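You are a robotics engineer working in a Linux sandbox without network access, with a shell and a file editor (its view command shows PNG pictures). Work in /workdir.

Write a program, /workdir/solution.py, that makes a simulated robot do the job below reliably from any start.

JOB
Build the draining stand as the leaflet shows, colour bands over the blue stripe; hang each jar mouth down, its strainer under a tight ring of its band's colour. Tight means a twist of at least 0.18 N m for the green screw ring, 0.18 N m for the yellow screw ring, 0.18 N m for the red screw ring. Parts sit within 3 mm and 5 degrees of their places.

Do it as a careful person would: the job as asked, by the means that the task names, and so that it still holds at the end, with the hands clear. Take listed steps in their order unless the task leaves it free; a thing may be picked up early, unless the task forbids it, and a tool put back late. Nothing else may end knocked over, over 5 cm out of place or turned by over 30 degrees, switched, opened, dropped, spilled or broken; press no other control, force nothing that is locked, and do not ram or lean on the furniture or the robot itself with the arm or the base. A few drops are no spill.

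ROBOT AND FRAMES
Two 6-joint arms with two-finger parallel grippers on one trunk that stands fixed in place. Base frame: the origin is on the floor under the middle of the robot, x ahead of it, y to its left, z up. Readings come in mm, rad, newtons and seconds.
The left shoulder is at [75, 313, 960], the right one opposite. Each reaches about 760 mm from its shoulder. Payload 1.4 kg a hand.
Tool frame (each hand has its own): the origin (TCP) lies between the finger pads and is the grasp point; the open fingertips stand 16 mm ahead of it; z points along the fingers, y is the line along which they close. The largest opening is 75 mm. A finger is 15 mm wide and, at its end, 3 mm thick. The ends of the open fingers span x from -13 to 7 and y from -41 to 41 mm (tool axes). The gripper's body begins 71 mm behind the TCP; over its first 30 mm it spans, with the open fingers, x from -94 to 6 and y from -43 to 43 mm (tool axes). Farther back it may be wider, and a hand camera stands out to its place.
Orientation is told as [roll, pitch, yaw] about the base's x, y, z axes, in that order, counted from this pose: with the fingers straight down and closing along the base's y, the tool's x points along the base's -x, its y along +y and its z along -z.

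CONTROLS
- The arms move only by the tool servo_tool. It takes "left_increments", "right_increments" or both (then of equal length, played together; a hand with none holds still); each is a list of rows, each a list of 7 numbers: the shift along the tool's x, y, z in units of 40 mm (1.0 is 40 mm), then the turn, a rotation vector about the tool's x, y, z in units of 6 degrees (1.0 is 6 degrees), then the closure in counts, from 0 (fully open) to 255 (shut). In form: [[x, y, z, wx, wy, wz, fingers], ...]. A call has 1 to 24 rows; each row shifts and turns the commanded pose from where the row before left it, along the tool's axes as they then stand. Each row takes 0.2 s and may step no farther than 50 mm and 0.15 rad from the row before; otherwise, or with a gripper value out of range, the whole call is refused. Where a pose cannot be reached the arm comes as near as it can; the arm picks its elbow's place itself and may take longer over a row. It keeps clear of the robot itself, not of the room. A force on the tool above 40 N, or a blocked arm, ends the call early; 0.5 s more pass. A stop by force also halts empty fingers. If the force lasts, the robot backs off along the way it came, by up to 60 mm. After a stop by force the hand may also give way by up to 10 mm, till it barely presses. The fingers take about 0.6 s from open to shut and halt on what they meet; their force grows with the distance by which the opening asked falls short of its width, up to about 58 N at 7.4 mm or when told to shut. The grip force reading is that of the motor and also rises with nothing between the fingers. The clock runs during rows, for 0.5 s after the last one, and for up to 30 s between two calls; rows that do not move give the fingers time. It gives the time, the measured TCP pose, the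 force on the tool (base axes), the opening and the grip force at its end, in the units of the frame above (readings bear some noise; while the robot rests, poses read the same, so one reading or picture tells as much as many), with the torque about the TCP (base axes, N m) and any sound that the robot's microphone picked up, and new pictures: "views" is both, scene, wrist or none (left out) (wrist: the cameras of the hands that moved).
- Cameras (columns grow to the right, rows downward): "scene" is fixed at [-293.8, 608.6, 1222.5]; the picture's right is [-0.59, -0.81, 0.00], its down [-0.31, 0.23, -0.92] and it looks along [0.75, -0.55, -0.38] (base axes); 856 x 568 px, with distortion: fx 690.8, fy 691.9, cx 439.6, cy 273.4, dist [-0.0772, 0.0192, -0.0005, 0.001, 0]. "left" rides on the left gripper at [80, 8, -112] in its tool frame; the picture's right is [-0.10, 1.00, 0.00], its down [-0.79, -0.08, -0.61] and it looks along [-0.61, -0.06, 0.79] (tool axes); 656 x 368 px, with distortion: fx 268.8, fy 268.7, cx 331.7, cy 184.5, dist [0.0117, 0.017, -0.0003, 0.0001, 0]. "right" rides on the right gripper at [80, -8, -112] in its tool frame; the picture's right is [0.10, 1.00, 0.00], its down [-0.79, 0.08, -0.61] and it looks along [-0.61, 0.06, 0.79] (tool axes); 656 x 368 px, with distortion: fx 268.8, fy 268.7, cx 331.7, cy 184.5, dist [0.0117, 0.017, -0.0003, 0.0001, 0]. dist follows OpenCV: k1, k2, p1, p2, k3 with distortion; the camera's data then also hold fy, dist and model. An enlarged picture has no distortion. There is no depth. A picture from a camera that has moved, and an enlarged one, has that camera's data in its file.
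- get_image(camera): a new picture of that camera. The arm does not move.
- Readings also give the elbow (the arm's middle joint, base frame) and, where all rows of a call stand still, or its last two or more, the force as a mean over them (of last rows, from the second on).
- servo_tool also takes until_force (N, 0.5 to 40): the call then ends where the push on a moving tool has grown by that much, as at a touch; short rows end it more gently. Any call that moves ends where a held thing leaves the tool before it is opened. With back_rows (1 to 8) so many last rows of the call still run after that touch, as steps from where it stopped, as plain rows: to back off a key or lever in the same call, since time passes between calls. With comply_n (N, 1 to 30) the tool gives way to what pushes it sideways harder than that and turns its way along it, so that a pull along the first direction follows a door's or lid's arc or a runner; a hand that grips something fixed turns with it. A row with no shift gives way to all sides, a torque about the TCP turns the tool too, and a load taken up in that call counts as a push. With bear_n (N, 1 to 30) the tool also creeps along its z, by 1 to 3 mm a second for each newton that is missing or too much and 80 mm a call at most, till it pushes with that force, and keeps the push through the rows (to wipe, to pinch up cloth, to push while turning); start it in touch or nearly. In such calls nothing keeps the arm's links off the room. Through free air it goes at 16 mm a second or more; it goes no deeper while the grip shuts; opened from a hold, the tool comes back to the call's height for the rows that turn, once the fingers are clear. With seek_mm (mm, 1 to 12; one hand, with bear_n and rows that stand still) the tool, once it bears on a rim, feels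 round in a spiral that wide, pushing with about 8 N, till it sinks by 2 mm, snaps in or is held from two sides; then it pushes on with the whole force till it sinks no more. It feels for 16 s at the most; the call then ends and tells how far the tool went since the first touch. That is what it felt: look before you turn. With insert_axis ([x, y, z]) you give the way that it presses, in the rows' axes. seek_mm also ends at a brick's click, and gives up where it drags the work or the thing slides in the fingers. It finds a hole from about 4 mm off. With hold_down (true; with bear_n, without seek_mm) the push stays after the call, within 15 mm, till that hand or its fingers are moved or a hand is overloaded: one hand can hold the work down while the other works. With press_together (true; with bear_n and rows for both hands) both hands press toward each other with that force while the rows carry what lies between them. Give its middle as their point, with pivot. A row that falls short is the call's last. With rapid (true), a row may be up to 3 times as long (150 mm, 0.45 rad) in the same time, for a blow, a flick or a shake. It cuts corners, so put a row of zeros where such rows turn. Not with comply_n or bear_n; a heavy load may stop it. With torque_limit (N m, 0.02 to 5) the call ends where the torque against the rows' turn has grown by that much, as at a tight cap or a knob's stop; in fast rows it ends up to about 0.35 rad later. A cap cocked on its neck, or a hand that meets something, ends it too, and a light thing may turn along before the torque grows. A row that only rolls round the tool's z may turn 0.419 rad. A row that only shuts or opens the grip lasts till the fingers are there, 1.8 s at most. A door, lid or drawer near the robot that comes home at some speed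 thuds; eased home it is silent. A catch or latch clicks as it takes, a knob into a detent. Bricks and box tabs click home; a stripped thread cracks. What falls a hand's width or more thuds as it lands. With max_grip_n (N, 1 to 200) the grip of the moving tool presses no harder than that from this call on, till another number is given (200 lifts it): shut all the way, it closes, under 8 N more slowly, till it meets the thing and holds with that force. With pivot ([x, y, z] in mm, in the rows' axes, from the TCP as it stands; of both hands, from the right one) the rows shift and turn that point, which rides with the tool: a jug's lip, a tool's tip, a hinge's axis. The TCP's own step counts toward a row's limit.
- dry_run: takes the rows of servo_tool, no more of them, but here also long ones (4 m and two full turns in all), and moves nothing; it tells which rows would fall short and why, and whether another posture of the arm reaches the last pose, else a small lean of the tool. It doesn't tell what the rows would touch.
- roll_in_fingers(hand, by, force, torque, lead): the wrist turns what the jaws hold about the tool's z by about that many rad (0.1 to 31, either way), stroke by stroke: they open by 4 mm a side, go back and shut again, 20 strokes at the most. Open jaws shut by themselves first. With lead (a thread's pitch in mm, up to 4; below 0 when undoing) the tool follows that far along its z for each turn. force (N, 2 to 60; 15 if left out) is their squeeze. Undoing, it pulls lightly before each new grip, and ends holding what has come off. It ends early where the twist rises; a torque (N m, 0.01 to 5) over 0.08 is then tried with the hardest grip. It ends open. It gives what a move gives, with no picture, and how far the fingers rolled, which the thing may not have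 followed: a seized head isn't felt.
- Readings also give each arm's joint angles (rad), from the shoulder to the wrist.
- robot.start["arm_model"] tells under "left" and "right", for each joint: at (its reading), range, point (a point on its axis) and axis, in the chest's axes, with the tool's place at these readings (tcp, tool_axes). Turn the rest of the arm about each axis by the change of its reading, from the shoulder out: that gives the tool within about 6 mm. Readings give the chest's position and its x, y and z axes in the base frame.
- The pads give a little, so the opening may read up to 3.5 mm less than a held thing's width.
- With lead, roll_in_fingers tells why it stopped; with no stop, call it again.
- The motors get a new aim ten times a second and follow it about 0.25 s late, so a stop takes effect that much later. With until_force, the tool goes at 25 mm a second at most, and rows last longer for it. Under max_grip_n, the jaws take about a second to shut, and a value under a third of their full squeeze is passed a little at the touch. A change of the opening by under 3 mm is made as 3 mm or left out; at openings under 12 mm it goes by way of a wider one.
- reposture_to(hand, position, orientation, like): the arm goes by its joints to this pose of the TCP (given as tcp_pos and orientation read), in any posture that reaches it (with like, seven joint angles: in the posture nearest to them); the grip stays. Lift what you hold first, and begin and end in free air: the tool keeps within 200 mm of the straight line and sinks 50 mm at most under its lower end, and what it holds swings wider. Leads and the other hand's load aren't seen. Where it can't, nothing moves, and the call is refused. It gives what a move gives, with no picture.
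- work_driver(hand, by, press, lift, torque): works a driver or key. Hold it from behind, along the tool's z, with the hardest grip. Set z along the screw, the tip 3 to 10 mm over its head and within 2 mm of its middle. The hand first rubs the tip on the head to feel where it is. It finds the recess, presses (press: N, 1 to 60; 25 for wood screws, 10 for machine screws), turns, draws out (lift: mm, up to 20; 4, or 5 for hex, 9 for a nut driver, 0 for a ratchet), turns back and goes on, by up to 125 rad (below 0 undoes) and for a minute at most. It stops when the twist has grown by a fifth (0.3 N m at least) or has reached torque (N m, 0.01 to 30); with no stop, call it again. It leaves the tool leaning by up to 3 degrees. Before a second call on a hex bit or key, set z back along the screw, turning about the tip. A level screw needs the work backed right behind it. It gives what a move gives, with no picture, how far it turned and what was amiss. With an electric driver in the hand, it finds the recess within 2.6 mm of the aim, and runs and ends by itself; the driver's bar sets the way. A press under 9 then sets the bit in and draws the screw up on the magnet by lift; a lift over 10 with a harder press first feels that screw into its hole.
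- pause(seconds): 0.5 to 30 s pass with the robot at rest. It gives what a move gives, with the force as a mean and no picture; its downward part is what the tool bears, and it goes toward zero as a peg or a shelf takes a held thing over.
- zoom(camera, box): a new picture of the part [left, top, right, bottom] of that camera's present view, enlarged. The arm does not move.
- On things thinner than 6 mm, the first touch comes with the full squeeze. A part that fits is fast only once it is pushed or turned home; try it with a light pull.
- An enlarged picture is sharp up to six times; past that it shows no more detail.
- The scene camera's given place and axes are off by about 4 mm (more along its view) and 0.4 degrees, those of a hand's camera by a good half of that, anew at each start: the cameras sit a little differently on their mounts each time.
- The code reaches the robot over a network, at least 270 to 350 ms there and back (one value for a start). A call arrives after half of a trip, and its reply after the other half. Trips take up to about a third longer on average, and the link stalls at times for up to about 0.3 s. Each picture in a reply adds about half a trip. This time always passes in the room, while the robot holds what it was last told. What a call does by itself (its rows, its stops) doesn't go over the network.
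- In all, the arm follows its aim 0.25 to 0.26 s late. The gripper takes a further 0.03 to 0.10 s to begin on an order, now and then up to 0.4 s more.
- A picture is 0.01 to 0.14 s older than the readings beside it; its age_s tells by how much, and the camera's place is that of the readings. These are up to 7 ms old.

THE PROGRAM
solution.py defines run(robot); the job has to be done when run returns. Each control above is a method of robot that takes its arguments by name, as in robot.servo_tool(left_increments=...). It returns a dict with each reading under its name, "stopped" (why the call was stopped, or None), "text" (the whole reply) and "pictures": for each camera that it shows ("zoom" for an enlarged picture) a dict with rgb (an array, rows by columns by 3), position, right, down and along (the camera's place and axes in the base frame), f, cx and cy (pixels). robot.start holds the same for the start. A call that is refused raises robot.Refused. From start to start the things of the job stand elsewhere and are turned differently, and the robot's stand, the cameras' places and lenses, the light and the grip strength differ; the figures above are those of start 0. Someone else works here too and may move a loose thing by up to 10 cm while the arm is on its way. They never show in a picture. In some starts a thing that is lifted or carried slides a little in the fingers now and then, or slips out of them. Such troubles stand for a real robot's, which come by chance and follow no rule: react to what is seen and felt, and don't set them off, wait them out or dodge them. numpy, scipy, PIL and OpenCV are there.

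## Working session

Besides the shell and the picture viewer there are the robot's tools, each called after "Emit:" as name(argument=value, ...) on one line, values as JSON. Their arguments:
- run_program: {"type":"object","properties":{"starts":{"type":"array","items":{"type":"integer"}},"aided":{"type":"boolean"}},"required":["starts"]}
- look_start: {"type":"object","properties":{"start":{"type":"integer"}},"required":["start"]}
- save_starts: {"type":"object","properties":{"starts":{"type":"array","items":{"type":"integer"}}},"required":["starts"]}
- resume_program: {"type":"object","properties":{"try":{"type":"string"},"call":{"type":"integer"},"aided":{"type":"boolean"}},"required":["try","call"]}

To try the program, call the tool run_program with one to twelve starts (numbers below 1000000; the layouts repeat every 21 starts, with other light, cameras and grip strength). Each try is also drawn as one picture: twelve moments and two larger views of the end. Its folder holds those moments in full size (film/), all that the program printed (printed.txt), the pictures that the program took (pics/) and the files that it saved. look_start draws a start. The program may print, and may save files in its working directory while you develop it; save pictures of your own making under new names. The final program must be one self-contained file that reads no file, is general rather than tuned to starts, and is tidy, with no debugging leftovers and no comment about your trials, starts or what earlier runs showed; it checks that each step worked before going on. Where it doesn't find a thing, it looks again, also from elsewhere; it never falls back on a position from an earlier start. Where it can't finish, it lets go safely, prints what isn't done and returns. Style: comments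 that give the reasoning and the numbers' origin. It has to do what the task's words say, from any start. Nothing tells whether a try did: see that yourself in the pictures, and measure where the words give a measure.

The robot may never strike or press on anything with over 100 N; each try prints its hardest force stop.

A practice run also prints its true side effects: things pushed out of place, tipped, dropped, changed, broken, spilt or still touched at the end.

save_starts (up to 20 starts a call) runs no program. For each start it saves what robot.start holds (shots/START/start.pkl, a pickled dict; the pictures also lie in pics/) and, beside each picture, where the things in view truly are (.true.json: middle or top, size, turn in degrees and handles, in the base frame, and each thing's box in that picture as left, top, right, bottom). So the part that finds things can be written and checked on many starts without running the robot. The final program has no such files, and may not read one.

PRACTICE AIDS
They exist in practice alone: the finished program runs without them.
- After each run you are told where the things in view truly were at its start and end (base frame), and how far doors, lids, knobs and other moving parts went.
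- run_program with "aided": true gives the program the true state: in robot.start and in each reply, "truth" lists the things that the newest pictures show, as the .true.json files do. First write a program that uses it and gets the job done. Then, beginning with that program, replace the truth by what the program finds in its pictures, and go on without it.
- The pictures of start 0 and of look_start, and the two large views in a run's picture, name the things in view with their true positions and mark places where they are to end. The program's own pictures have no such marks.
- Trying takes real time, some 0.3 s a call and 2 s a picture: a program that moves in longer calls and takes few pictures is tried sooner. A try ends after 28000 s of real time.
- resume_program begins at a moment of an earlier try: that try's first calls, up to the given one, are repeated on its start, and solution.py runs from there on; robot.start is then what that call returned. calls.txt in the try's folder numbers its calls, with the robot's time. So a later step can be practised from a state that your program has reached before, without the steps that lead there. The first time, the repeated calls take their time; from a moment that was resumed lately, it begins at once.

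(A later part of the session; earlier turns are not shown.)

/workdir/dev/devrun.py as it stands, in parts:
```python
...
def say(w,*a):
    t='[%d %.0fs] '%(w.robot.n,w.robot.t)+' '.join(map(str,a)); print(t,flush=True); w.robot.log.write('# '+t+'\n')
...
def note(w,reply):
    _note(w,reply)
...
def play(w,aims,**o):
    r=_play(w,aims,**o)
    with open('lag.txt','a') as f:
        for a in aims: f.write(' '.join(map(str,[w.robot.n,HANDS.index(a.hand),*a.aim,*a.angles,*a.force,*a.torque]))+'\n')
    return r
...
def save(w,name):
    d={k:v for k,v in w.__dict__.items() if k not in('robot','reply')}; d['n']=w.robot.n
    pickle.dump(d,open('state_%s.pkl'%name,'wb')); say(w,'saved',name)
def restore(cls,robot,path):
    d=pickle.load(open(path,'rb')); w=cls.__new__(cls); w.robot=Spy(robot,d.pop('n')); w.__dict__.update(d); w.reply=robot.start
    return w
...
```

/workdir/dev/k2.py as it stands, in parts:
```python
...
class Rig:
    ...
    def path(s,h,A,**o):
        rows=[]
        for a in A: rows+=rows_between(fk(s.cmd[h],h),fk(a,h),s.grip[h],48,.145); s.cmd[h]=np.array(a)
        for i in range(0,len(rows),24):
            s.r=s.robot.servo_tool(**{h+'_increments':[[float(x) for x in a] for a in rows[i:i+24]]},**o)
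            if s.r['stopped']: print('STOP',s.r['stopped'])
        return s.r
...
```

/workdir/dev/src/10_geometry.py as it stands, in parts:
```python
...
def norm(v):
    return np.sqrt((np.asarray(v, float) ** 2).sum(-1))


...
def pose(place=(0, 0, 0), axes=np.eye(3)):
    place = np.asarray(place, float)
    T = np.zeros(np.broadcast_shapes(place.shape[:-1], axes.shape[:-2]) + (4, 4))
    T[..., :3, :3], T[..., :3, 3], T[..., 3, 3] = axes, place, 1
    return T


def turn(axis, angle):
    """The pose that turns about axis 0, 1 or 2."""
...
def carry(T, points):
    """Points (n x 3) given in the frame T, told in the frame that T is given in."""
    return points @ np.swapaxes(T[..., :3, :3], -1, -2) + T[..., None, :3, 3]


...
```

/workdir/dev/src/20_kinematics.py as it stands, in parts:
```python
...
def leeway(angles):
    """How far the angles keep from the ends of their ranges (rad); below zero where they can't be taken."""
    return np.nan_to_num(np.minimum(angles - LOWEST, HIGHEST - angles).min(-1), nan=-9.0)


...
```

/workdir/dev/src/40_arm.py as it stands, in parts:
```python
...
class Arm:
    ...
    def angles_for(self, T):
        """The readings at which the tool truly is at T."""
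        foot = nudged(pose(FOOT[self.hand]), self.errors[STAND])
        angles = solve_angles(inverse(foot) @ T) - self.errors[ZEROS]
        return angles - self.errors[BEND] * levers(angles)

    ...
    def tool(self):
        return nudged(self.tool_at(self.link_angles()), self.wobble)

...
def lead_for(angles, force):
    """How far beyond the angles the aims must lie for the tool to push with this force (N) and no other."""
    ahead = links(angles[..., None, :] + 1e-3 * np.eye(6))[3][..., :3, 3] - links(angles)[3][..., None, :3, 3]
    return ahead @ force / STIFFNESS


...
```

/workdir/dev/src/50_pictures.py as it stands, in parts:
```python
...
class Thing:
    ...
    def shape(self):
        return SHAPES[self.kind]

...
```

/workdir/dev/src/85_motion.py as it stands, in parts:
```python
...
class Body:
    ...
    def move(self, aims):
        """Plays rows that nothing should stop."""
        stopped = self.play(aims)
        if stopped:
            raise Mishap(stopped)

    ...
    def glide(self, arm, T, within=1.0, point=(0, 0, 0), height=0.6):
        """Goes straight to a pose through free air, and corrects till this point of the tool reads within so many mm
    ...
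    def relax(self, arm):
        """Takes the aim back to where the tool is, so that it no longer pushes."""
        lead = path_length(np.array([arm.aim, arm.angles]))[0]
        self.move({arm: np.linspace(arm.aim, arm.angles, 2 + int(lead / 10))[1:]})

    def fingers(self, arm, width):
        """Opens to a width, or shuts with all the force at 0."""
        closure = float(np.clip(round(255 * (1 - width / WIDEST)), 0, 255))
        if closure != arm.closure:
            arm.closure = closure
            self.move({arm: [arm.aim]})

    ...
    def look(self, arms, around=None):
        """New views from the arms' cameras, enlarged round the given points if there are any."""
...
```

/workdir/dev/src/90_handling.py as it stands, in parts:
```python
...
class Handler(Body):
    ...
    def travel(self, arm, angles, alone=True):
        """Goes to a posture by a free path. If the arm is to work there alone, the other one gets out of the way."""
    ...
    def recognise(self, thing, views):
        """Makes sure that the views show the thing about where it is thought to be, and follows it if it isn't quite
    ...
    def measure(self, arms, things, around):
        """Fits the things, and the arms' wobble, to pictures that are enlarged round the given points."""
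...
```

```bash
cd /workdir/dev/src; cat 90_handling.py; cd ..; cat devrun.py t_fix.py show.py scan.py lib.py ed.py
```

```text
# ----------------------------------------------------------------------------------------------------------------
# Handling things: looking, picking up, setting down and handing over.
# ----------------------------------------------------------------------------------------------------------------

# Postures, in degrees, from which both cameras see the table from many sides while every joint takes very different
# angles, as the calibration needs. On the way between them the hands stay 130 mm above the table.
SURVEY = {
    "left": [(45, 10, 95, 70, 25, 75), (15, 10, 95, 65, -10, -20), (20, -15, 135, 30, 40, 65), (-40, -5, 130, 60, -50, 90),
             (-10, -10, 125, 50, -15, -45), (-25, 0, 115, 40, -5, -5), (-15, 30, 75, 75, 0, -60), (-15, 30, 60, 75, 25, 100)],
    "right": [(50, 5, 120, 10, 5, 35), (50, 30, 60, 75, 20, 20), (45, 25, 85, 70, 30, 85), (35, 20, 90, 65, -10, -105),
              (55, 0, 125, 55, 50, -75), (-15, 20, 105, 65, -40, 75), (-20, 10, 95, 70, -35, -45), (-20, 5, 110, 55, -15, -50)],
}
IN_HAND = np.r_[1.5, 0.4, 1.0, np.array([0.7, 2.0, 1.0]) * DEG]  # how sure a gripped part's pose is, in the tool's axes
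SLID = IN_HAND * [3, 2, 4, 1, 3, 1]  # how far it may have slid between the pads
AWKWARD = 2.5  # a grip's cost from which a detour is worth thinking of
MARGINS = np.array([(12, 12, -10), (-12, -12, -10), (12, -12, 30), (-12, 12, 30)])  # of an enlarged picture round a fit
TRIES = 1.3 * np.array([0 * X, 0 * X, X, -X, Y, -Y])  # where a part that doesn't go in is tried next
NUDGED = spread(1.0, 0.05, 0.02, 0.5)  # how much a thing may have been pushed since it was last seen


class Lost(Mishap):
    def __init__(self, thing):
        super().__init__(f"the {thing.kind} isn't where it was")
        self.thing = thing


class Goal:
    """Where a part is to go. place() tells its pose there, from where the hosts are now thought to be. It comes
    straight down from rise mm above; its last depth mm are a close fit, and mouth() tells points on that fit's rim."""

    def __init__(self, place, hosts=(), mouth=None, depth=0.0, rise=RISE):
        self.place, self.hosts, self.mouth, self.depth, self.rise = place, list(hosts), mouth, depth, rise


def displacement(thing, T):
    """How far T is from the thing's pose: in mm, with a turn counted at the thing's rim."""
    change = difference(thing.pose, T)
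    turned = angle_between(thing.pose[:3, 2], T[:3, 2]) if thing.shape.round else norm(change[3:])
    return max(norm(change[:3]), turned * thing.shape.radius)


class Handler(Body):
    def __init__(self, robot):
        super().__init__(robot)
        self.random = np.random.default_rng(0)
        self.estimate = self.table = None

    @property
    def things(self):
        return self.estimate.things

    def besides(self, *left_out):
        return [thing for thing in self.things if thing not in left_out]

    def survey(self):
        """Looks the table over with both hands' cameras, and returns the views."""
        shots = [(self.robot.start["pictures"], self.stances())]
        for postures in zip(*SURVEY.values()):
            self.follow({arm: [np.array(posture) * DEG] for arm, posture in zip(self.arms.values(), postures)})
            self.play({arm: [arm.aim] for arm in self.arms.values()}, views="wrist")
            shots.append((self.reply["pictures"], self.stances()))
        for hand, arm in self.arms.items():
            arm.white = white_of([pictures[hand] for pictures, _ in shots])
        return [View(pictures[hand], hand, stances) for pictures, stances in shots for hand in HANDS]

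    def travel(self, arm, angles, alone=True):
        """Goes to a posture by a free path. If the arm is to work there alone, the other one gets out of the way."""
        other = self.other(arm)
        if alone and not other.held and np.abs(other.angles - PARKED[other.hand]).max() > 3 * DEG:
            self.travel(other, PARKED[other.hand], False)
        corners = plan_path(arm, angles, self.things, other, self.random)
        if corners is None:
            raise Mishap(f"the {arm.hand} arm finds no free path")
        self.follow({arm: corners[1:]})

    def recognise(self, thing, views):
        """Makes sure that the views show the thing about where it is thought to be, and follows it if it isn't quite
        there. Returns how far off it was."""
        others, fits = self.besides(thing), []
        on_top = not thing.holder and laid_flat(thing, self.things) is not None
        wide = SLID if thing.holder else spread(4, 0.7, 0.1, 1.5) if on_top else spread(3, 3, 3, 3)
        for share in (0.3, 0.6, 1):
            trial = thing.copy()
            sweep(trial, views, others, share * wide)
            fits.append((agreement(refine(trial, views, others, wide / 2, [(1.5, False)] * 2)) + 0.1 - 0.03 * share, trial))
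        if not thing.holder and max(merit for merit, _ in fits) < 0.7:
            fits += fit_guess(thing.kind, thing.colour, thing.pose, views, others)
        merit, trial = max(fits, key=lambda fit: fit[0])
        self.trace("recognise", thing, trial, merit, views)
        if merit < FOUND and not thing.holder:
            raise Lost(thing)
        off = displacement(thing, trial.pose)
        if off > 1.2:
            thing.pose = trial.pose
            self.estimate.add(thing, IN_HAND if thing.holder else uncertainty_of(thing, self.things))
        return off

    def measure(self, arms, things, around):
        """Fits the things, and the arms' wobble, to pictures that are enlarged round the given points."""
        views = self.look(arms, around)
        for thing in things:
            self.estimate.loosen(thing, IN_HAND / 3 if thing.holder else NUDGED)
        seen = [Fix(sighting, self.things, spread(1.5, 1.5, 1, 1)) for sighting in sightings(views, things, self.things)]
        self.estimate.adjust(views, [seen] * 3)
        for hand, stance in views[0].stances.items():
            self.arms[hand].wobble = stance.wobble
        self.trace("measure", things, seen, views)

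    def watch(self, arm, marks, tools):
        """Brings the other arm's camera to where it sees the marks while this arm goes through these tool poses.
        Returns the arms whose cameras are then of use."""
        other = self.other(arm)
        busy = [arm.balls(arm.angles_for(T), arm.width) for T in tools]
        sight = unit(marks.mean(0) - (tools[-1] @ arm.lens)[:3, 3])
        angles = None if other.held else vantage(other, marks, self.things, busy, self.random, across=sight)
        if angles is None:
            return [arm]
        self.fingers(other, WIDEST)
        self.travel(other, angles, False)
        return [arm, other]

    def sink(self, arm, T, guided):
        """Lowers the tool to T and on till it is stopped: till three steps of 4 mm, some 4 N, bring it no farther.
        Over the last guided mm the fit steers the part, and the arm doesn't. Returns how far above T it stopped."""
        heights = []
        while True:
            change = difference(arm.tool(), T)
            heights.append(-change[2])
            if heights[-1] < -2.5 or len(heights) > 3 and heights[-4] - heights[-1] < 2:
                return heights[-1]
            change *= 0.6 * (heights[-1] > guided)
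            change[2] = -4
            self.nudge(arm, change, 4.1)

    def trace(self, *what):
        pass

    def close_on(self, arm, thing, width):
        """Shuts the fingers and makes sure that they hold something of the right width."""
        self.fingers(arm, 0)
        if not width - 4.5 < arm.width < width + 3:
            raise Lost(thing)
        if thing.holder:
            thing.holder.held = None
        thing.pose, thing.holder = inverse(arm.tool()) @ thing.place(), arm
        arm.held, arm.held_width = thing, width
        self.estimate.add(thing, IN_HAND)

    def pick(self, arm, thing, grips):
        """Picks a thing up by the best of the grips."""
        grip = usable(arm, grips, thing.pose, self.besides(thing)).best()
        aimed = thing.pose @ grip.poses
        self.trace("pick", arm.hand, thing.kind, grip.widths, grip.costs, np.degrees(np.arccos(-aimed[2, 2])))
        self.fingers(arm, grip.openings)
        self.travel(arm, arm.angles_for(shifted(aimed, RISE * UP)))
        corners = carry(thing.pose, thing.shape.corners)
        eyes = [arm] if laid_flat(thing, self.things) is not None else self.watch(arm, corners, [arm.tool(), aimed])
        if self.recognise(thing, self.look(eyes)) > 12:
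            raise Mishap(f"the {thing.kind} has moved")
        self.measure(eyes, [thing], carry(thing.pose, thing.shape.corners))
        tool = nearest(twins(thing.kind, thing.pose, 2) @ grip.poses, aimed)
        self.glide(arm, shifted(tool, 0.7 * RISE * UP), 3)
        self.glide(arm, shifted(tool, 5 * UP), 1.5)
        self.glide(arm, tool, 0.8, (0, 0, 12))
        self.close_on(arm, thing, grip.widths)
        self.nudge(arm, RISE * UP, 8)
        self.check_hold(arm, self.look([arm]))

    def check_hold(self, arm, views):
        """Makes sure that the hand still holds its thing, and sees how that now sits in it."""
        if not arm.held_width - 4.5 < arm.width < arm.held_width + 3:
            raise Lost(arm.held)
        self.recognise(arm.held, views)

    def let_go(self, arm, T, uncertainty):
        """Opens the fingers by 5 mm a side, once the arm no longer pushes, and goes straight up."""
        thing = arm.held
        self.relax(arm)
        arm.held, thing.holder, thing.pose = None, None, T
        self.estimate.add(thing, uncertainty)
        self.fingers(arm, arm.held_width + 10)
        self.nudge(arm, 12 * UP, 6)
        self.nudge(arm, (RISE - 12) * UP)

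    def hand_over(self, giver, grips, roll=0.0):
        """Has the other hand take hold of the giver's thing by one of the grips. The giver still holds it, too."""
        thing, taker = giver.held, self.other(giver)
        plan = plan_handover(giver, taker, grips, self.things, self.random, roll)
        if plan is None:
            raise Mishap(f"there is no way to pass the {thing.kind} on")
        posture, grip = plan
        self.trace("handover", posture / DEG, grip.costs, grip.poses[:3, 2], grip.poses[:3, 3])
        self.travel(giver, posture)
        aimed = thing.place() @ grip.poses
        self.fingers(taker, grip.openings)
        self.travel(taker, taker.angles_for(aimed @ pose(-RISE * UP)), False)
        self.check_hold(giver, self.look([giver, taker]))
        for back, within in ((35, 2), (0, 0.8)):
            self.measure([giver, taker], [thing], carry(thing.place(), thing.shape.corners))
            tool = nearest(twins(thing.kind, thing.place(), 2) @ grip.poses, aimed)
            self.glide(taker, tool @ pose(-back * UP), within)
        self.close_on(taker, thing, grip.widths)

    def withdraw(self, giver):
        """Lets go of a thing that the other hand has taken over."""
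        for arm in self.arms.values():
            self.relax(arm)
        self.fingers(giver, giver.held_width + 12)
        self.nudge(giver, -RISE * giver.tool()[:3, 2], 8)

    def staging(self, thing, takes, wanted):
        """The best way to put a thing down so that it can then be taken by a wanted grip: (cost, arm, grips, pose)."""
        others, best = self.besides(thing), (np.inf, None, None, None)
        for (giver, first), (taker, second) in itertools.product(takes.items(), wanted.items()):
            if len(first) and len(second):
                for spot, rest in itertools.product(free_spots(self.table, others, taker, giver)[:1], thing.shape.rests):
                    for spin in np.arange(0, rest.period + 1e-6, 45 * DEG)[:8] if rest.steady else ():
                        T = pose(spot) @ turn(2, spin) @ rest.pose
                        grips = usable(giver, first, T, others)
                        if grips.cost() < best[0]:
                            option = (grips.cost() + usable(taker, second, T, others).cost(), giver, grips, T)
                            best = min(best, option, key=lambda way: way[0])
        return best

    def fetch(self, thing, goal):
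        """Gets a part into a hand by a grip that suits its goal: at once if that can be done well, else by putting it
        down elsewhere first, else by passing it to the other hand. Returns the tool's pose at the goal."""
        others, arms = self.besides(thing), self.arms.values()
        wanted = {}
        for _ in range(6):
            if thing.holder:
                takes = {thing.holder: grip_in_use(thing.holder)}
                grips = usable(thing.holder, takes[thing.holder], goal.place(), others, goal.rise)
                if len(grips):
                    return goal.place() @ grips.best().poses
            wanted = wanted or {arm: usable(arm, GRIPS[thing.kind], goal.place(), others, goal.rise) for arm in arms}
            cost = np.inf
            if not thing.holder:
                cost, arm = min(((usable(arm, wanted[arm], thing.pose, others).cost(), arm) for arm in arms),
                                key=lambda way: way[0])
                if cost < AWKWARD:
                    self.pick(arm, thing, wanted[arm])
                    continue
                takes = {arm: usable(arm, GRIPS[thing.kind], thing.pose, others) for arm in arms}
            detour, giver, grips, T = self.staging(thing, takes, wanted)
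            self.trace("ways", cost, detour)
            if cost < detour + 0.5:
                self.pick(arm, thing, wanted[arm])
            elif giver:
                if not thing.holder:
                    self.pick(giver, thing, grips)
                self.put(thing, Goal(lambda: T))
            else:
                giver = min(takes, key=lambda arm: takes[arm].cost())
                if not len(takes[giver]):
                    raise Mishap(f"the {thing.kind} is out of reach")
                if not thing.holder:
                    self.pick(giver, thing, takes[giver])
                self.hand_over(giver, wanted[self.other(giver)])
                self.withdraw(giver)
        raise Mishap(f"there is no way to take the {thing.kind} to its place")

    def put(self, thing, goal):
        """Takes a part to its goal and lets go of it there."""
        aimed = self.fetch(thing, goal)
        arm = thing.holder

        def tool():
            return nearest(twins(thing.kind, goal.place(), 2) @ inverse(thing.pose), aimed)

        self.travel(arm, arm.angles_for(shifted(aimed, goal.rise * UP)))
        eyes = self.watch(arm, goal.mouth(), [arm.tool(), aimed]) if goal.hosts else [arm]
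        views = self.look(eyes)
        self.check_hold(arm, views)
        for host in goal.hosts:
            if self.recognise(host, views) > 12:
                raise Mishap(f"the {host.kind} has moved")
        for offset in TRIES:
            for height, within in ((goal.depth + 14, 1.5), (goal.depth + 4, 0.8)):
                marks = goal.mouth() if goal.hosts else carry(thing.place(), thing.shape.corners)
                self.measure(eyes, [thing] + goal.hosts, np.vstack([marks + d for d in MARGINS]))
                self.trace("off", (difference(arm.tool(), tool()) * [1, 1, 1, 57, 57, 57]).round(1))
                self.glide(arm, shifted(tool(), height * UP + offset), within, thing.pose[:3, 3], 0.3)
            short = self.sink(arm, shifted(tool(), offset), goal.depth - 3)
            self.trace("short", short)
            if short < max(goal.depth / 2, 3):
                break
            self.relax(arm)
            self.nudge(arm, 10 * UP)
        else:
            raise Mishap(f"the {thing.kind} doesn't go in")
        self.let_go(arm, goal.place(), spread(1.5, 1.5, 1.5, 1.5) if goal.hosts else spread(3, 0.15, 0.05, 3))
        views = self.look(eyes)
        self.recognise(thing, views)
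        self.measure(eyes, [thing] + goal.hosts, carry(thing.pose, thing.shape.corners))
        self.trace("placed", (difference(thing.pose, goal.place()) * [1, 1, 1, 57, 57, 57]).round(1))


def nearest(poses, T):
    change = difference(T, poses)
    return poses[(norm(change[:, :3]) + 100 * norm(change[:, 3:])).argmin()]
"""development harness: counts calls, traces fits, compares with the truth, saves checkpoints"""
import lib
from lib import *
import pickle,time,sys,traceback
KINDS={'drip dish':'dish','holed bar':'bar','stand leg':'leg','sprouting jar':'jar','mesh strainer':'strainer','draining stand parts board':'board','draining stand leaflet':'leaflet','napkin':'cloth'}
SS=np.array([1,1,1,1/DEG,1/DEG,1/DEG])
class Spy:
    def __init__(s,robot,n=0): s.r=robot; s.n=n; s.start=robot.start; s.Refused=robot.Refused; s.truth=robot.start.get('truth',[]); s.t=0; s.log=open('trace.txt','w',buffering=1)
    def __getattr__(s,k):
        f=getattr(s.r,k)
        def g(**kw):
            r=f(**kw); s.n+=1
            if r.get('truth'): s.truth=r['truth']
            s.t=r.get('time',s.t)
            o={a:b for a,b in kw.items() if 'increments' not in a}
            for h in HANDS:
                if h+'_increments' in kw or kw.get('hand')==h:
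                    R=np.array(kw.get(h+'_increments',[[0]*7]))
                    s.log.write('%d %.0fs %s %s rows %d sum %s grip %d -> p %s w %.1f f %s t %s %s\n'%(s.n,s.t,k,h[0],len(R),(R[:,:6].sum(0)*[40,40,40,6,6,6]).round(1),R[-1,6],r[h+'_tcp_pos'],r[h+'_grip_width'],r.get(h+'_mean force',r[h+'_ft_force']),r[h+'_torque'],o or ''))
            if r.get('stopped') or 'sound' in r or 'short' in r.get('text',''): 
                m=[l for l in r['text'].split('\n') if not l.startswith(('left','right','chest','time','truth'))]; s.log.write('   !! %s\n'%m); print('   !!',s.n,m,flush=True)
            return r
        return g
def overlay(v,things,others):
    im=v.image.copy()
    for s in sightings([v],things,others):
        for q,sd in zip(s.locate()[1],s.side): cv2.circle(im,tuple((q*16).astype(int)),16,(255,0,255) if sd else (0,255,255),-1,cv2.LINE_AA,4)
    return im
def say(w,*a):
    t='[%d %.0fs] '%(w.robot.n,w.robot.t)+' '.join(map(str,a)); print(t,flush=True); w.robot.log.write('# '+t+'\n')
def fixes(seen):
    o=''
    for f in seen:
        for s in f.seen:
            m=difference(f.thing.seen_from(f.view),f.view.camera@f.pose); u=unit(f.thing.seen_from(f.view)[:3,3]-f.view.camera[:3,3])
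            o+='%s:%s %d %.0f%% (%.1f %.1f c%.0f) '%(f.view.stance.arm.hand[0],f.thing.kind[:4],len(s.edges),100*(s.misses()<s.reach/2.5).mean(),norm(cross(m[:3],u)),m[:3]@u,m@f.sureness@m)
    return o
def trace(w,what,*a):
    if what=='recognise':
        thing,trial,merit,views=a; say(w,'recognise',thing.kind,'held' if thing.holder else thing.pose[:3,3].round(),'merit %.2f'%merit,(difference(thing.pose,trial.pose)*SS).round(1))
        for v in views: cv2.imwrite('r%04d%s%s.jpg'%(w.robot.n,thing.kind[:3],v.stance.arm.hand[0]),overlay(v,[trial],w.besides(thing))[...,::-1])
        keep(w,'r%04d%s'%(w.robot.n,thing.kind[:3]),views,[thing])
    elif what=='measure':
        things,seen,views=a
        say(w,'measure',fixes(seen),'wob',*[(v.stance.wobble*SS).round(1) for v in views])
        for v in views: cv2.imwrite('m%04d%s.jpg'%(w.robot.n,v.stance.arm.hand[0]),overlay(v,things,w.things)[...,::-1])
        keep(w,'m%04d'%w.robot.n,views,things)
    else: say(w,what,*a)
KEEP=True
def keep(w,name,views,things):
    if KEEP:
        maps=[v.maps for v in views]
        for v in views: v.maps={}
        pickle.dump((views,things,w.estimate,w.table),open(name+'.pkl','wb'))
        for v,m in zip(views,maps): v.maps=m
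_note=lib.Body.note
def note(w,reply):
    _note(w,reply)
_play=lib.Body.play
def play(w,aims,**o):
    r=_play(w,aims,**o)
    with open('lag.txt','a') as f:
        for a in aims: f.write(' '.join(map(str,[w.robot.n,HANDS.index(a.hand),*a.aim,*a.angles,*a.force,*a.torque]))+'\n')
    return r
lib.Body.play=play
lib.Handler.trace=trace
def save(w,name):
    d={k:v for k,v in w.__dict__.items() if k not in('robot','reply')}; d['n']=w.robot.n
    pickle.dump(d,open('state_%s.pkl'%name,'wb')); say(w,'saved',name)
def restore(cls,robot,path):
    d=pickle.load(open(path,'rb')); w=cls.__new__(cls); w.robot=Spy(robot,d.pop('n')); w.__dict__.update(d); w.reply=robot.start
    return w
def truth(w,*kinds):
    return [(t['name'][:14],t['centre'],t.get('yaw'),t.get('tilt')) for t in w.robot.truth if any(k in t['name'] for k in kinds)]
from show import *
for n in sys.argv[1:]:
    views,things,est,_=load(f'/workdir/runs/{n}.pkl'); before=[t.pose for t in things]
    for t in things: est.loosen(t,IN_HAND/3 if t.holder else spread(1,.05,.02,.5))
    t0=time.time(); seen=[Fix(s,est.things,spread(1.5,1.5,1,1)) for s in sightings(views,things,est.things)]
    est.adjust(views,[seen]*3)
    print(n,'%.1fs'%(time.time()-t0),fixes(seen)); print('     ',[(difference(b,t.pose)*SS).round(1) for b,t in zip(before,things)],[(v.stance.wobble*SS).round(1)[:3] for v in views])
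from devrun import *
def load(f):
    views,things,est,table=pickle.load(open(f,'rb')); return views,things,est,table
def big(v,things,others,scale=2,crop=None,dots=True):
    im=cv2.resize(v.image,None,fx=scale,fy=scale,interpolation=cv2.INTER_CUBIC); P=[]
    for s in sightings([v],things,others):
        for q,sd in zip(s.locate()[1],s.side):
            P.append(q)
            if dots: cv2.circle(im,tuple((((q+.5)*scale-.5)*16).astype(int)),16,(255,0,255) if sd else (0,255,255),-1,cv2.LINE_AA,4)
    if crop and P:
        P=np.array(P)*scale; a=np.maximum(P.min(0)-crop,0).astype(int); b=(P.max(0)+crop).astype(int); im=im[a[1]:b[1],a[0]:b[0]]
    return im
def sheet(ims,cols,h,name='/workdir/view/a.png'):
    ims=[cv2.resize(i,None,fx=h/i.shape[0],fy=h/i.shape[0],interpolation=cv2.INTER_AREA if h<i.shape[0] else cv2.INTER_CUBIC) for i in ims]
    rows=[np.hstack([np.pad(i,((0,h+2-i.shape[0]),(0,2),(0,0))) for i in ims[k:k+cols]]) for k in range(0,len(ims),cols)]; W=max(r.shape[1] for r in rows)
    cv2.imwrite(name,np.vstack([np.pad(r,((0,0),(0,W-r.shape[1]),(0,0))) for r in rows])[...,::-1])
from show import *
from scipy.ndimage import maximum_filter
def scan(v,T,rs,zs,others=()):
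    M=np.zeros((len(zs),len(rs)))
    for i,z in enumerate(zs):
        for j,r in enumerate(rs):
            e=circle(r,z,90); p=carry(T,e[:,:3]); a=e[:,3:]@T[:3,:3].T
            q,q2=v.project(np.stack([p,p+.1*a])); t=unit(q2-q); n=np.c_[-t[:,1],t[:,0]]
            s=v.sample(np.stack([q-n,q+n],1)); g=np.sqrt(np.minimum(norm(s[:,0]-s[:,1]),25)); ok=v.within(q)
            M[i,j]=g[ok].mean() if ok.sum()>20 else 0
    return M
def peaks(M,rs,zs,n=6):
    P=np.argwhere(M==maximum_filter(M,5)); P=sorted(P,key=lambda p:-M[tuple(p)])[:n]
    return ['r%.1f z%.1f (%.1f)'%(rs[j],zs[i],M[i,j]) for i,j in P]
"""loads the source modules into one namespace for offline work"""
import glob,os
os.environ['OPENBLAS_NUM_THREADS']='1'
for _f in sorted(glob.glob('/workdir/dev/src/*.py')): exec(compile(open(_f).read(),_f,'exec'))
np.set_printoptions(precision=2,suppress=True,linewidth=200)
def sub(f,a,b,c=1):
    s=open('/workdir/dev/src/'+f).read(); assert a in s,(f,a); open('/workdir/dev/src/'+f,'w').write(s.replace(a,b,c))
def between(f,a,b,new):
    s=open('/workdir/dev/src/'+f).read(); i=s.index(a); j=s.index(b,i) if b else len(s); open('/workdir/dev/src/'+f,'w').write(s[:i]+new+s[j:])
```

```bash
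cd /workdir; cat runs/013_start0/solution.py; tail -25 runs/013_start0/printed.txt | cut -c1-260; ls start0 start0/pics view | head -40
```

```text
import sys; sys.path.insert(0,'/workdir/dev')
from devrun import *
def run(robot):
    w=restore(Handler,robot,'/workdir/runs/012_start0/state_jar.pkl')
    dish,bar=w.estimate.all('dish')[0],w.estimate.all('bar')[0]
    legs=w.estimate.all('leg'); L,R=w.arms.values()
    jar=min(w.estimate.all('jar'),key=lambda j:norm(j.pose[:2,3]-(370,-70))); spot=jar.pose[:3,3]
    st=min(w.estimate.all('strainer'),key=lambda j:norm(j.pose[:2,3]-spot[:2]))
    mouth=lambda: carry(jar.pose,circle(19,JAR_HALF,8)[:,:3])
    w.put(st,Goal(lambda: jar.pose@pose((0,0,MESH_TOP-STRAINER_HALF)),[jar],mouth,11)); say(w,truth(w,'jar','strainer')); save(w,'strainer')
    ring=[t for t in w.estimate.all('ring') if t.colour=='green'][0]
    w.put(ring,Goal(lambda: jar.pose@pose((0,0,RING_HOME+3)),[jar,st],mouth,10)); say(w,truth(w,'jar','strainer','green')); save(w,'ring')
[306 500s] placed [ 0.2 -0.4 -1.5  1.3  0.3  0.7]
[306 500s] [('sprouting jar', [370.0, -69.0, 786.0], 91.0, 0), ('mesh strainer', [556.0, -284.0, 751.0], -175.0, 0), ('sprouting jar', [646.0, -256.0, 796.0], 46.0, 0), ('mesh strainer', [780.0, -371.0, 741.0], 47.0, 0), ('sprouting jar', [644.0, -43.0, 762.0]
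[306 500s] saved strainer
[306 500s] pick left ring 46 0.7541304970501432 17.99972742915931
[311 515s] recognise ring [346. 223. 743.] merit 0.89 [ 0.9 -0.5  0.2 -0.   0.  -0.1]
[313 517s] measure l:ring 92 45% wob [-0.1  0.1 -0.2  0.  -0.  -0. ]
[323 531s] recognise ring held merit 0.96 [ 0.8  1.4 -1.2 -0.4 -0.9 -0.2]
[329 543s] recognise ring held merit 0.88 [-0.6  0.3  0.9  0.5  0.3 -0.1]
[329 543s] recognise jar [374. -75. 786.] merit 0.52 [-1.3  2.   0.3 -0.   0.  -0.2]
[329 543s] recognise strainer [374. -75. 834.] merit 0.76 [-1.   0.8 -0.   0.5 -0.3 -0.3]
[332 546s] measure l:ring 28 100% l:jar 156 48% l:strainer 80 72% r:ring 38 87% r:jar 152 59% r:strainer 81 54% wob [ 0.3 -0.  -0.4  0.  -0.   0. ] [-0.3  0.   0.2 -0.  -0.   0. ]
[332 546s] off [ -1.3   2.9 -64.2  -0.3  -0.3   0.4]
[340 555s] measure l:ring 75 57% l:jar 135 52% l:strainer 40 90% r:ring 59 68% r:jar 152 50% r:strainer 51 45% wob [ 0.1  0.1 -0.3  0.  -0.   0. ] [-0.2  0.  -0.  -0.  -0.   0. ]
[340 555s] off [  0.   -0.9 -22.4  -1.   -0.   -0.2]
[344 561s] short 14.263035232936545
[349 564s] measure l:ring 75 55% l:jar 124 57% l:strainer 44 80% r:ring 61 61% r:jar 154 49% r:strainer 45 44% wob [ 0.2  0.1 -0.2  0.  -0.   0. ] [-0.2 -0.1  0.  -0.  -0.   0. ]
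[349 564s] off [  0.2   0.2 -22.4  -0.2   0.2  -0.1]
[355 571s] measure l:ring 75 56% l:jar 122 61% l:strainer 44 82% r:ring 61 66% r:jar 154 43% r:strainer 49 53% wob [-0.2 -0.1 -0.2  0.   0.  -0. ] [-0.1  0.   0.1 -0.  -0.   0. ]
[355 571s] off [  0.6   0.3 -23.6  -0.1  -0.   -0. ]
[367 586s] short 2.494000925502064
[374 594s] recognise ring [373. -74. 837.] merit 0.99 [-0.4 -0.7  3.4 -0.5  0.3 -0. ]
[377 597s] measure l:ring 91 87% l:jar 57 49% l:strainer 22 59% r:ring 93 57% r:jar 63 60% r:strainer 21 52% wob [ 0.2 -0.1 -0.3 -0.  -0.   0. ] [-0.2  0.2  0.2  0.   0.   0. ]
[377 597s] placed [-0.   0.3 -4.   1.2  0.6  0.4]
[377 597s] [('sprouting jar', [370.0, -70.0, 786.0], 91.0, 0), ('mesh strainer', [556.0, -284.0, 751.0], -175.0, 0), ('sprouting jar', [646.0, -256.0, 796.0], 46.0, 0), ('mesh strainer', [780.0, -371.0, 741.0], 47.0, 0), ('sprouting jar', [644.0, -43.0, 762.0]
[377 597s] saved ring
start0:
pics

start0/pics:
000_left.json
000_left.png
000_right.json
000_right.png
000_scene.json
000_scene.png

view:
a.png
b.png
c.png
m_left.png
m_right.png
```

View /workdir/start0/pics/000_scene.png

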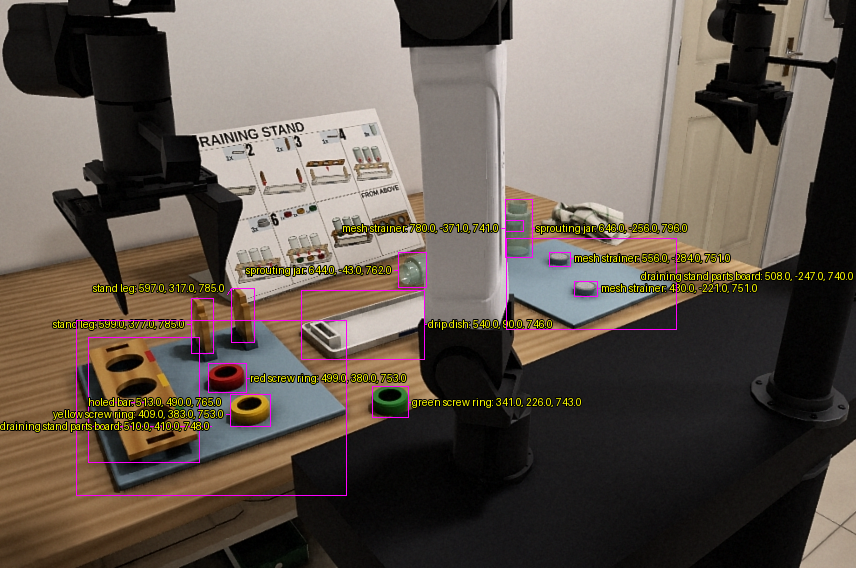

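```bash
cd /workdir; cat > solution.py <<'EOF'
import sys; sys.path.insert(0,'/workdir/dev')
from devrun import *
def run(robot):
    w=restore(Handler,robot,'/workdir/runs/013_start0/state_ring.pkl')
    L,R=w.arms.values()
    jar=min(w.estimate.all('jar'),key=lambda j:norm(j.pose[:2,3]-(370,-70)))
    st=min(w.estimate.all('strainer'),key=lambda j:norm(j.pose[:2,3]-jar.pose[:2,3]))
    ring=[t for t in w.estimate.all('ring') if t.colour=='green'][0]
    def tr():
        w.note(w.robot.pause(seconds=0.5)); w.robot.get_image(camera='right')
        say(w,[t for t in w.robot.truth if 'green' in t['name'] or ('jar' in t['name'] and abs(t['centre'][0]-370)<40)].__repr__()[:0],[(t['name'][:9],t['centre'],t.get('yaw'),t.get('tilt')) for t in w.robot.truth if abs(t['centre'][0]-370)<40 and abs(t['centre'][1]+70)<40],'z %.1f'%R.tool()[2,3],'w',R.width,'f',R.force,'t',R.torque,'lead',((R.aim-R.angles)/DEG).round(1))
    spins=np.arange(-180,181,5)*DEG
    def tools(sp,h=0): return pose(ring.pose[:3,3]+(9+h)*UP)@turn(2,-sp)@pose((0,0,0),DOWN)@pose((-1,0,0))
    A=R.angles_for(tools(spins)); ok=leeway(A)>2*DEG
    print(np.degrees(spins[ok]), np.degrees(A[ok][[0,-1]]))
    s0=spins[ok][A[ok][:,5].argmin()]; 
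    w.fingers(R,62)
    w.travel(R,R.angles_for(tools(s0,RISE)))
    w.recognise(ring,w.look([R]))
    w.measure([R],[ring,jar],carry(ring.pose,ring.shape.corners))
    w.glide(R,tools(s0,25),2); w.glide(R,tools(s0),0.8)
    tr()
    for k in range(4):
        w.fingers(R,0); tr()
        for j in range(4):
            sp=s0+np.linspace(j*48,j*48+48,7)*DEG
            A=R.angles_for(tools(sp))
            aims=A[1:]+lead_for(A[1:],-5*UP)
            print(w.play({R:aims})); tr()
        w.relax(R); w.fingers(R,60); tr()
        A=R.angles_for(tools(s0+np.linspace(192,0,14)*DEG)); w.move({R:A})
        w.measure([R],[ring],carry(ring.pose,ring.shape.corners))
        say(w,'ring',ring.pose[:3,3],ring.pose[:3,2])
        w.glide(R,tools(s0),0.8)
        save(w,'stroke%d'%k)
EOF
```

```text
(no output)
```

Emit:
resume_program(try="013_start0", call=377, aided=true)

```text
start 0: the program ran to its end; ended at 765 s after 115 calls; force stops 0; side effects: none; picture: runs/016_start0/film.png
truly, at the start (base frame, mm): drip dish middle [540.0, 90.0, 746.0], turned -90.0 degrees; holed bar middle [513.0, 490.0, 765.0], turned -2.0 degrees; stand leg middle [599.0, 377.0, 785.0], turned -92.0 degrees; stand leg middle [597.0, 317.0, 785.0], turned -92.0 degrees; sprouting jar middle [425.0, 72.0, 786.0], turned -129.0 degrees; mesh strainer middle [556.0, -284.0, 751.0], turned -175.0 degrees; sprouting jar middle [646.0, -256.0, 796.0], turned 46.0 degrees; mesh strainer middle [780.0, -371.0, 741.0], turned 47.0 degrees; sprouting jar middle [644.0, -43.0, 762.0], turned 4.0 degrees; mesh strainer middle [430.0, -221.0, 751.0], turned -97.0 degrees; green screw ring middle [341.0, 226.0, 743.0], turned -156.0 degrees; yellow screw ring middle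 [409.0, 383.0, 753.0], turned -92.0 degrees; red screw ring middle [499.0, 380.0, 753.0], turned -92.0 degrees; draining stand parts board middle [510.0, 410.0, 748.0], turned -92.0 degrees; draining stand parts board middle [508.0, -247.0, 740.0], turned -88.0 degrees
truly, at the end (base frame, mm): drip dish middle [541.0, 90.0, 746.0], turned -90.0 degrees; holed bar middle [541.0, 89.0, 811.0], turned -90.0 degrees; stand leg middle [541.0, 213.0, 780.0], turned -90.0 degrees; stand leg middle [541.0, -35.0, 780.0], turned -90.0 degrees; sprouting jar middle [368.0, -64.0, 786.0], turned 89.0 degrees; sprouting jar middle [644.0, -43.0, 762.0], turned 4.0 degrees; mesh strainer middle [368.0, -64.0, 832.0], turned -149.0 degrees; green screw ring middle [368.0, -64.0, 834.0], turned 175.0 degrees; yellow screw ring middle [409.0, 383.0, 753.0], turned -92.0 degrees; red screw ring middle [499.0, 380.0, 753.0], turned -92.0 degrees; draining stand parts board middle [508.0, -247.0, 740.0], turned -88.0 degrees; draining stand parts board middle [510.0, 410.0, 748.0], turned -92.0 degrees
0), ('green scr', [367.0, -64.0, 835.0], 54.0, 0)] z 849.4 w 45.1 f [0.59 0.85 3.15] t [ 0.05 -0.04  0.04] lead [-0.3  0.9  0.7 -1.6  0.7  0.4]
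None
[458 717s]  [('sprouting', [367.0, -66.0, 786.0], -135.0, 0), ('mesh stra', [367.0, -67.0, 833.0], -13.0, 0), ('green scr', [367.0, -66.0, 835.0], 6.0, 0)] z 849.1 w 45.1 f [0.43 0.84 3.5 ] t [ 0.07 -0.04  0.02] lead [-0.3  1.   0.5 -0.6  1.1  0.7]
[462 722s]  [('sprouting', [366.0, -67.0, 786.0], -135.0, 0), ('mesh stra', [366.0, -68.0, 832.0], -13.0, 0), ('green scr', [366.0, -67.0, 835.0], 6.0, 0)] z 849.2 w 60.2 f [ 0.15 -0.12 -0.2 ] t [-0.01 -0.02 -0.02] lead [-0.2  0.3 -0.4  0.2 -0.1 -0. ]
[465 728s] measure r:ring 89 58% (0.0 2.2 c1)  wob [0.2 0.2 0.2 0.  0.  0. ]
[465 728s] ring [371.21 -72.81 840.82] [0.01 0.   1.  ]
[466 729s] saved stroke2
[469 733s]  [('sprouting', [365.0, -68.0, 786.0], -135.0, 0), ('mesh stra', [365.0, -68.0, 833.0], -13.0, 0), ('green scr', [365.0, -68.0, 835.0], 6.0, 0)] z 850.2 w 44.8 f [0.31 0.59 0.24] t [-0.02 -0.02 -0.01] lead [-0.1  0.2 -0.2 -0.2 -0.3 -0.1]
None
[472 737s]  [('sprouting', [362.0, -67.0, 786.0], -172.0, 0), ('mesh stra', [362.0, -67.0, 833.0], -51.0, 0), ('green scr', [362.0, -67.0, 835.0], -41.0, 0)] z 849.8 w 44.8 f [-1.25 -1.22  2.74] t [0.   0.02 0.02] lead [-0.3  1.6 -0.2 -1.2 -0.8  0.2]
None
[475 741s]  [('sprouting', [364.0, -68.0, 786.0], 146.0, 1), ('mesh stra', [364.0, -67.0, 833.0], -92.0, 1), ('green scr', [364.0, -67.0, 835.0], -89.0, 1)] z 849.5 w 44.8 f [-0.95 -0.44  3.15] t [0.03 0.07 0.02] lead [-0.2  1.4 -0.  -1.9 -0.4  0.3]
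None
[478 745s]  [('sprouting', [368.0, -64.0, 786.0], 112.0, 0), ('mesh stra', [368.0, -64.0, 833.0], -126.0, 0), ('green scr', [368.0, -64.0, 835.0], -137.0, 0)] z 849.4 w 44.8 f [-0.01  0.23  3.34] t [ 0.03  0.08 -0.01] lead [-0.2  1.2  0.4 -1.   0.7  0.3]
None
[481 749s]  [('sprouting', [368.0, -64.0, 786.0], 89.0, 0), ('mesh stra', [368.0, -64.0, 833.0], -149.0, 0), ('green scr', [368.0, -64.0, 834.0], 175.0, 0)] z 849.1 w 44.8 f [0.93 1.08 4.02] t [-0.04  0.03  0.05] lead [-0.2  1.   0.6 -0.   1.6  0.5]
[485 754s]  [('sprouting', [368.0, -64.0, 786.0], 89.0, 0), ('mesh stra', [368.0, -64.0, 832.0], -149.0, 0), ('green scr', [368.0, -64.0, 834.0], 175.0, 0)] z 849.2 w 59.8 f [ 0.2   0.18 -0.22] t [-0.01 -0.01 -0.01] lead [-0.2  0.1 -0.1  0.1  0.1  0.1]
[488 759s] measure r:ring 85 15% (0.1 1.7 c1)  wob [-0.6 -0.6  0.4 -0.   0.  -0. ]
[488 759s] ring [373.35 -70.72 840.41] [0.01 0.   1.  ]
[492 765s] saved stroke3
```

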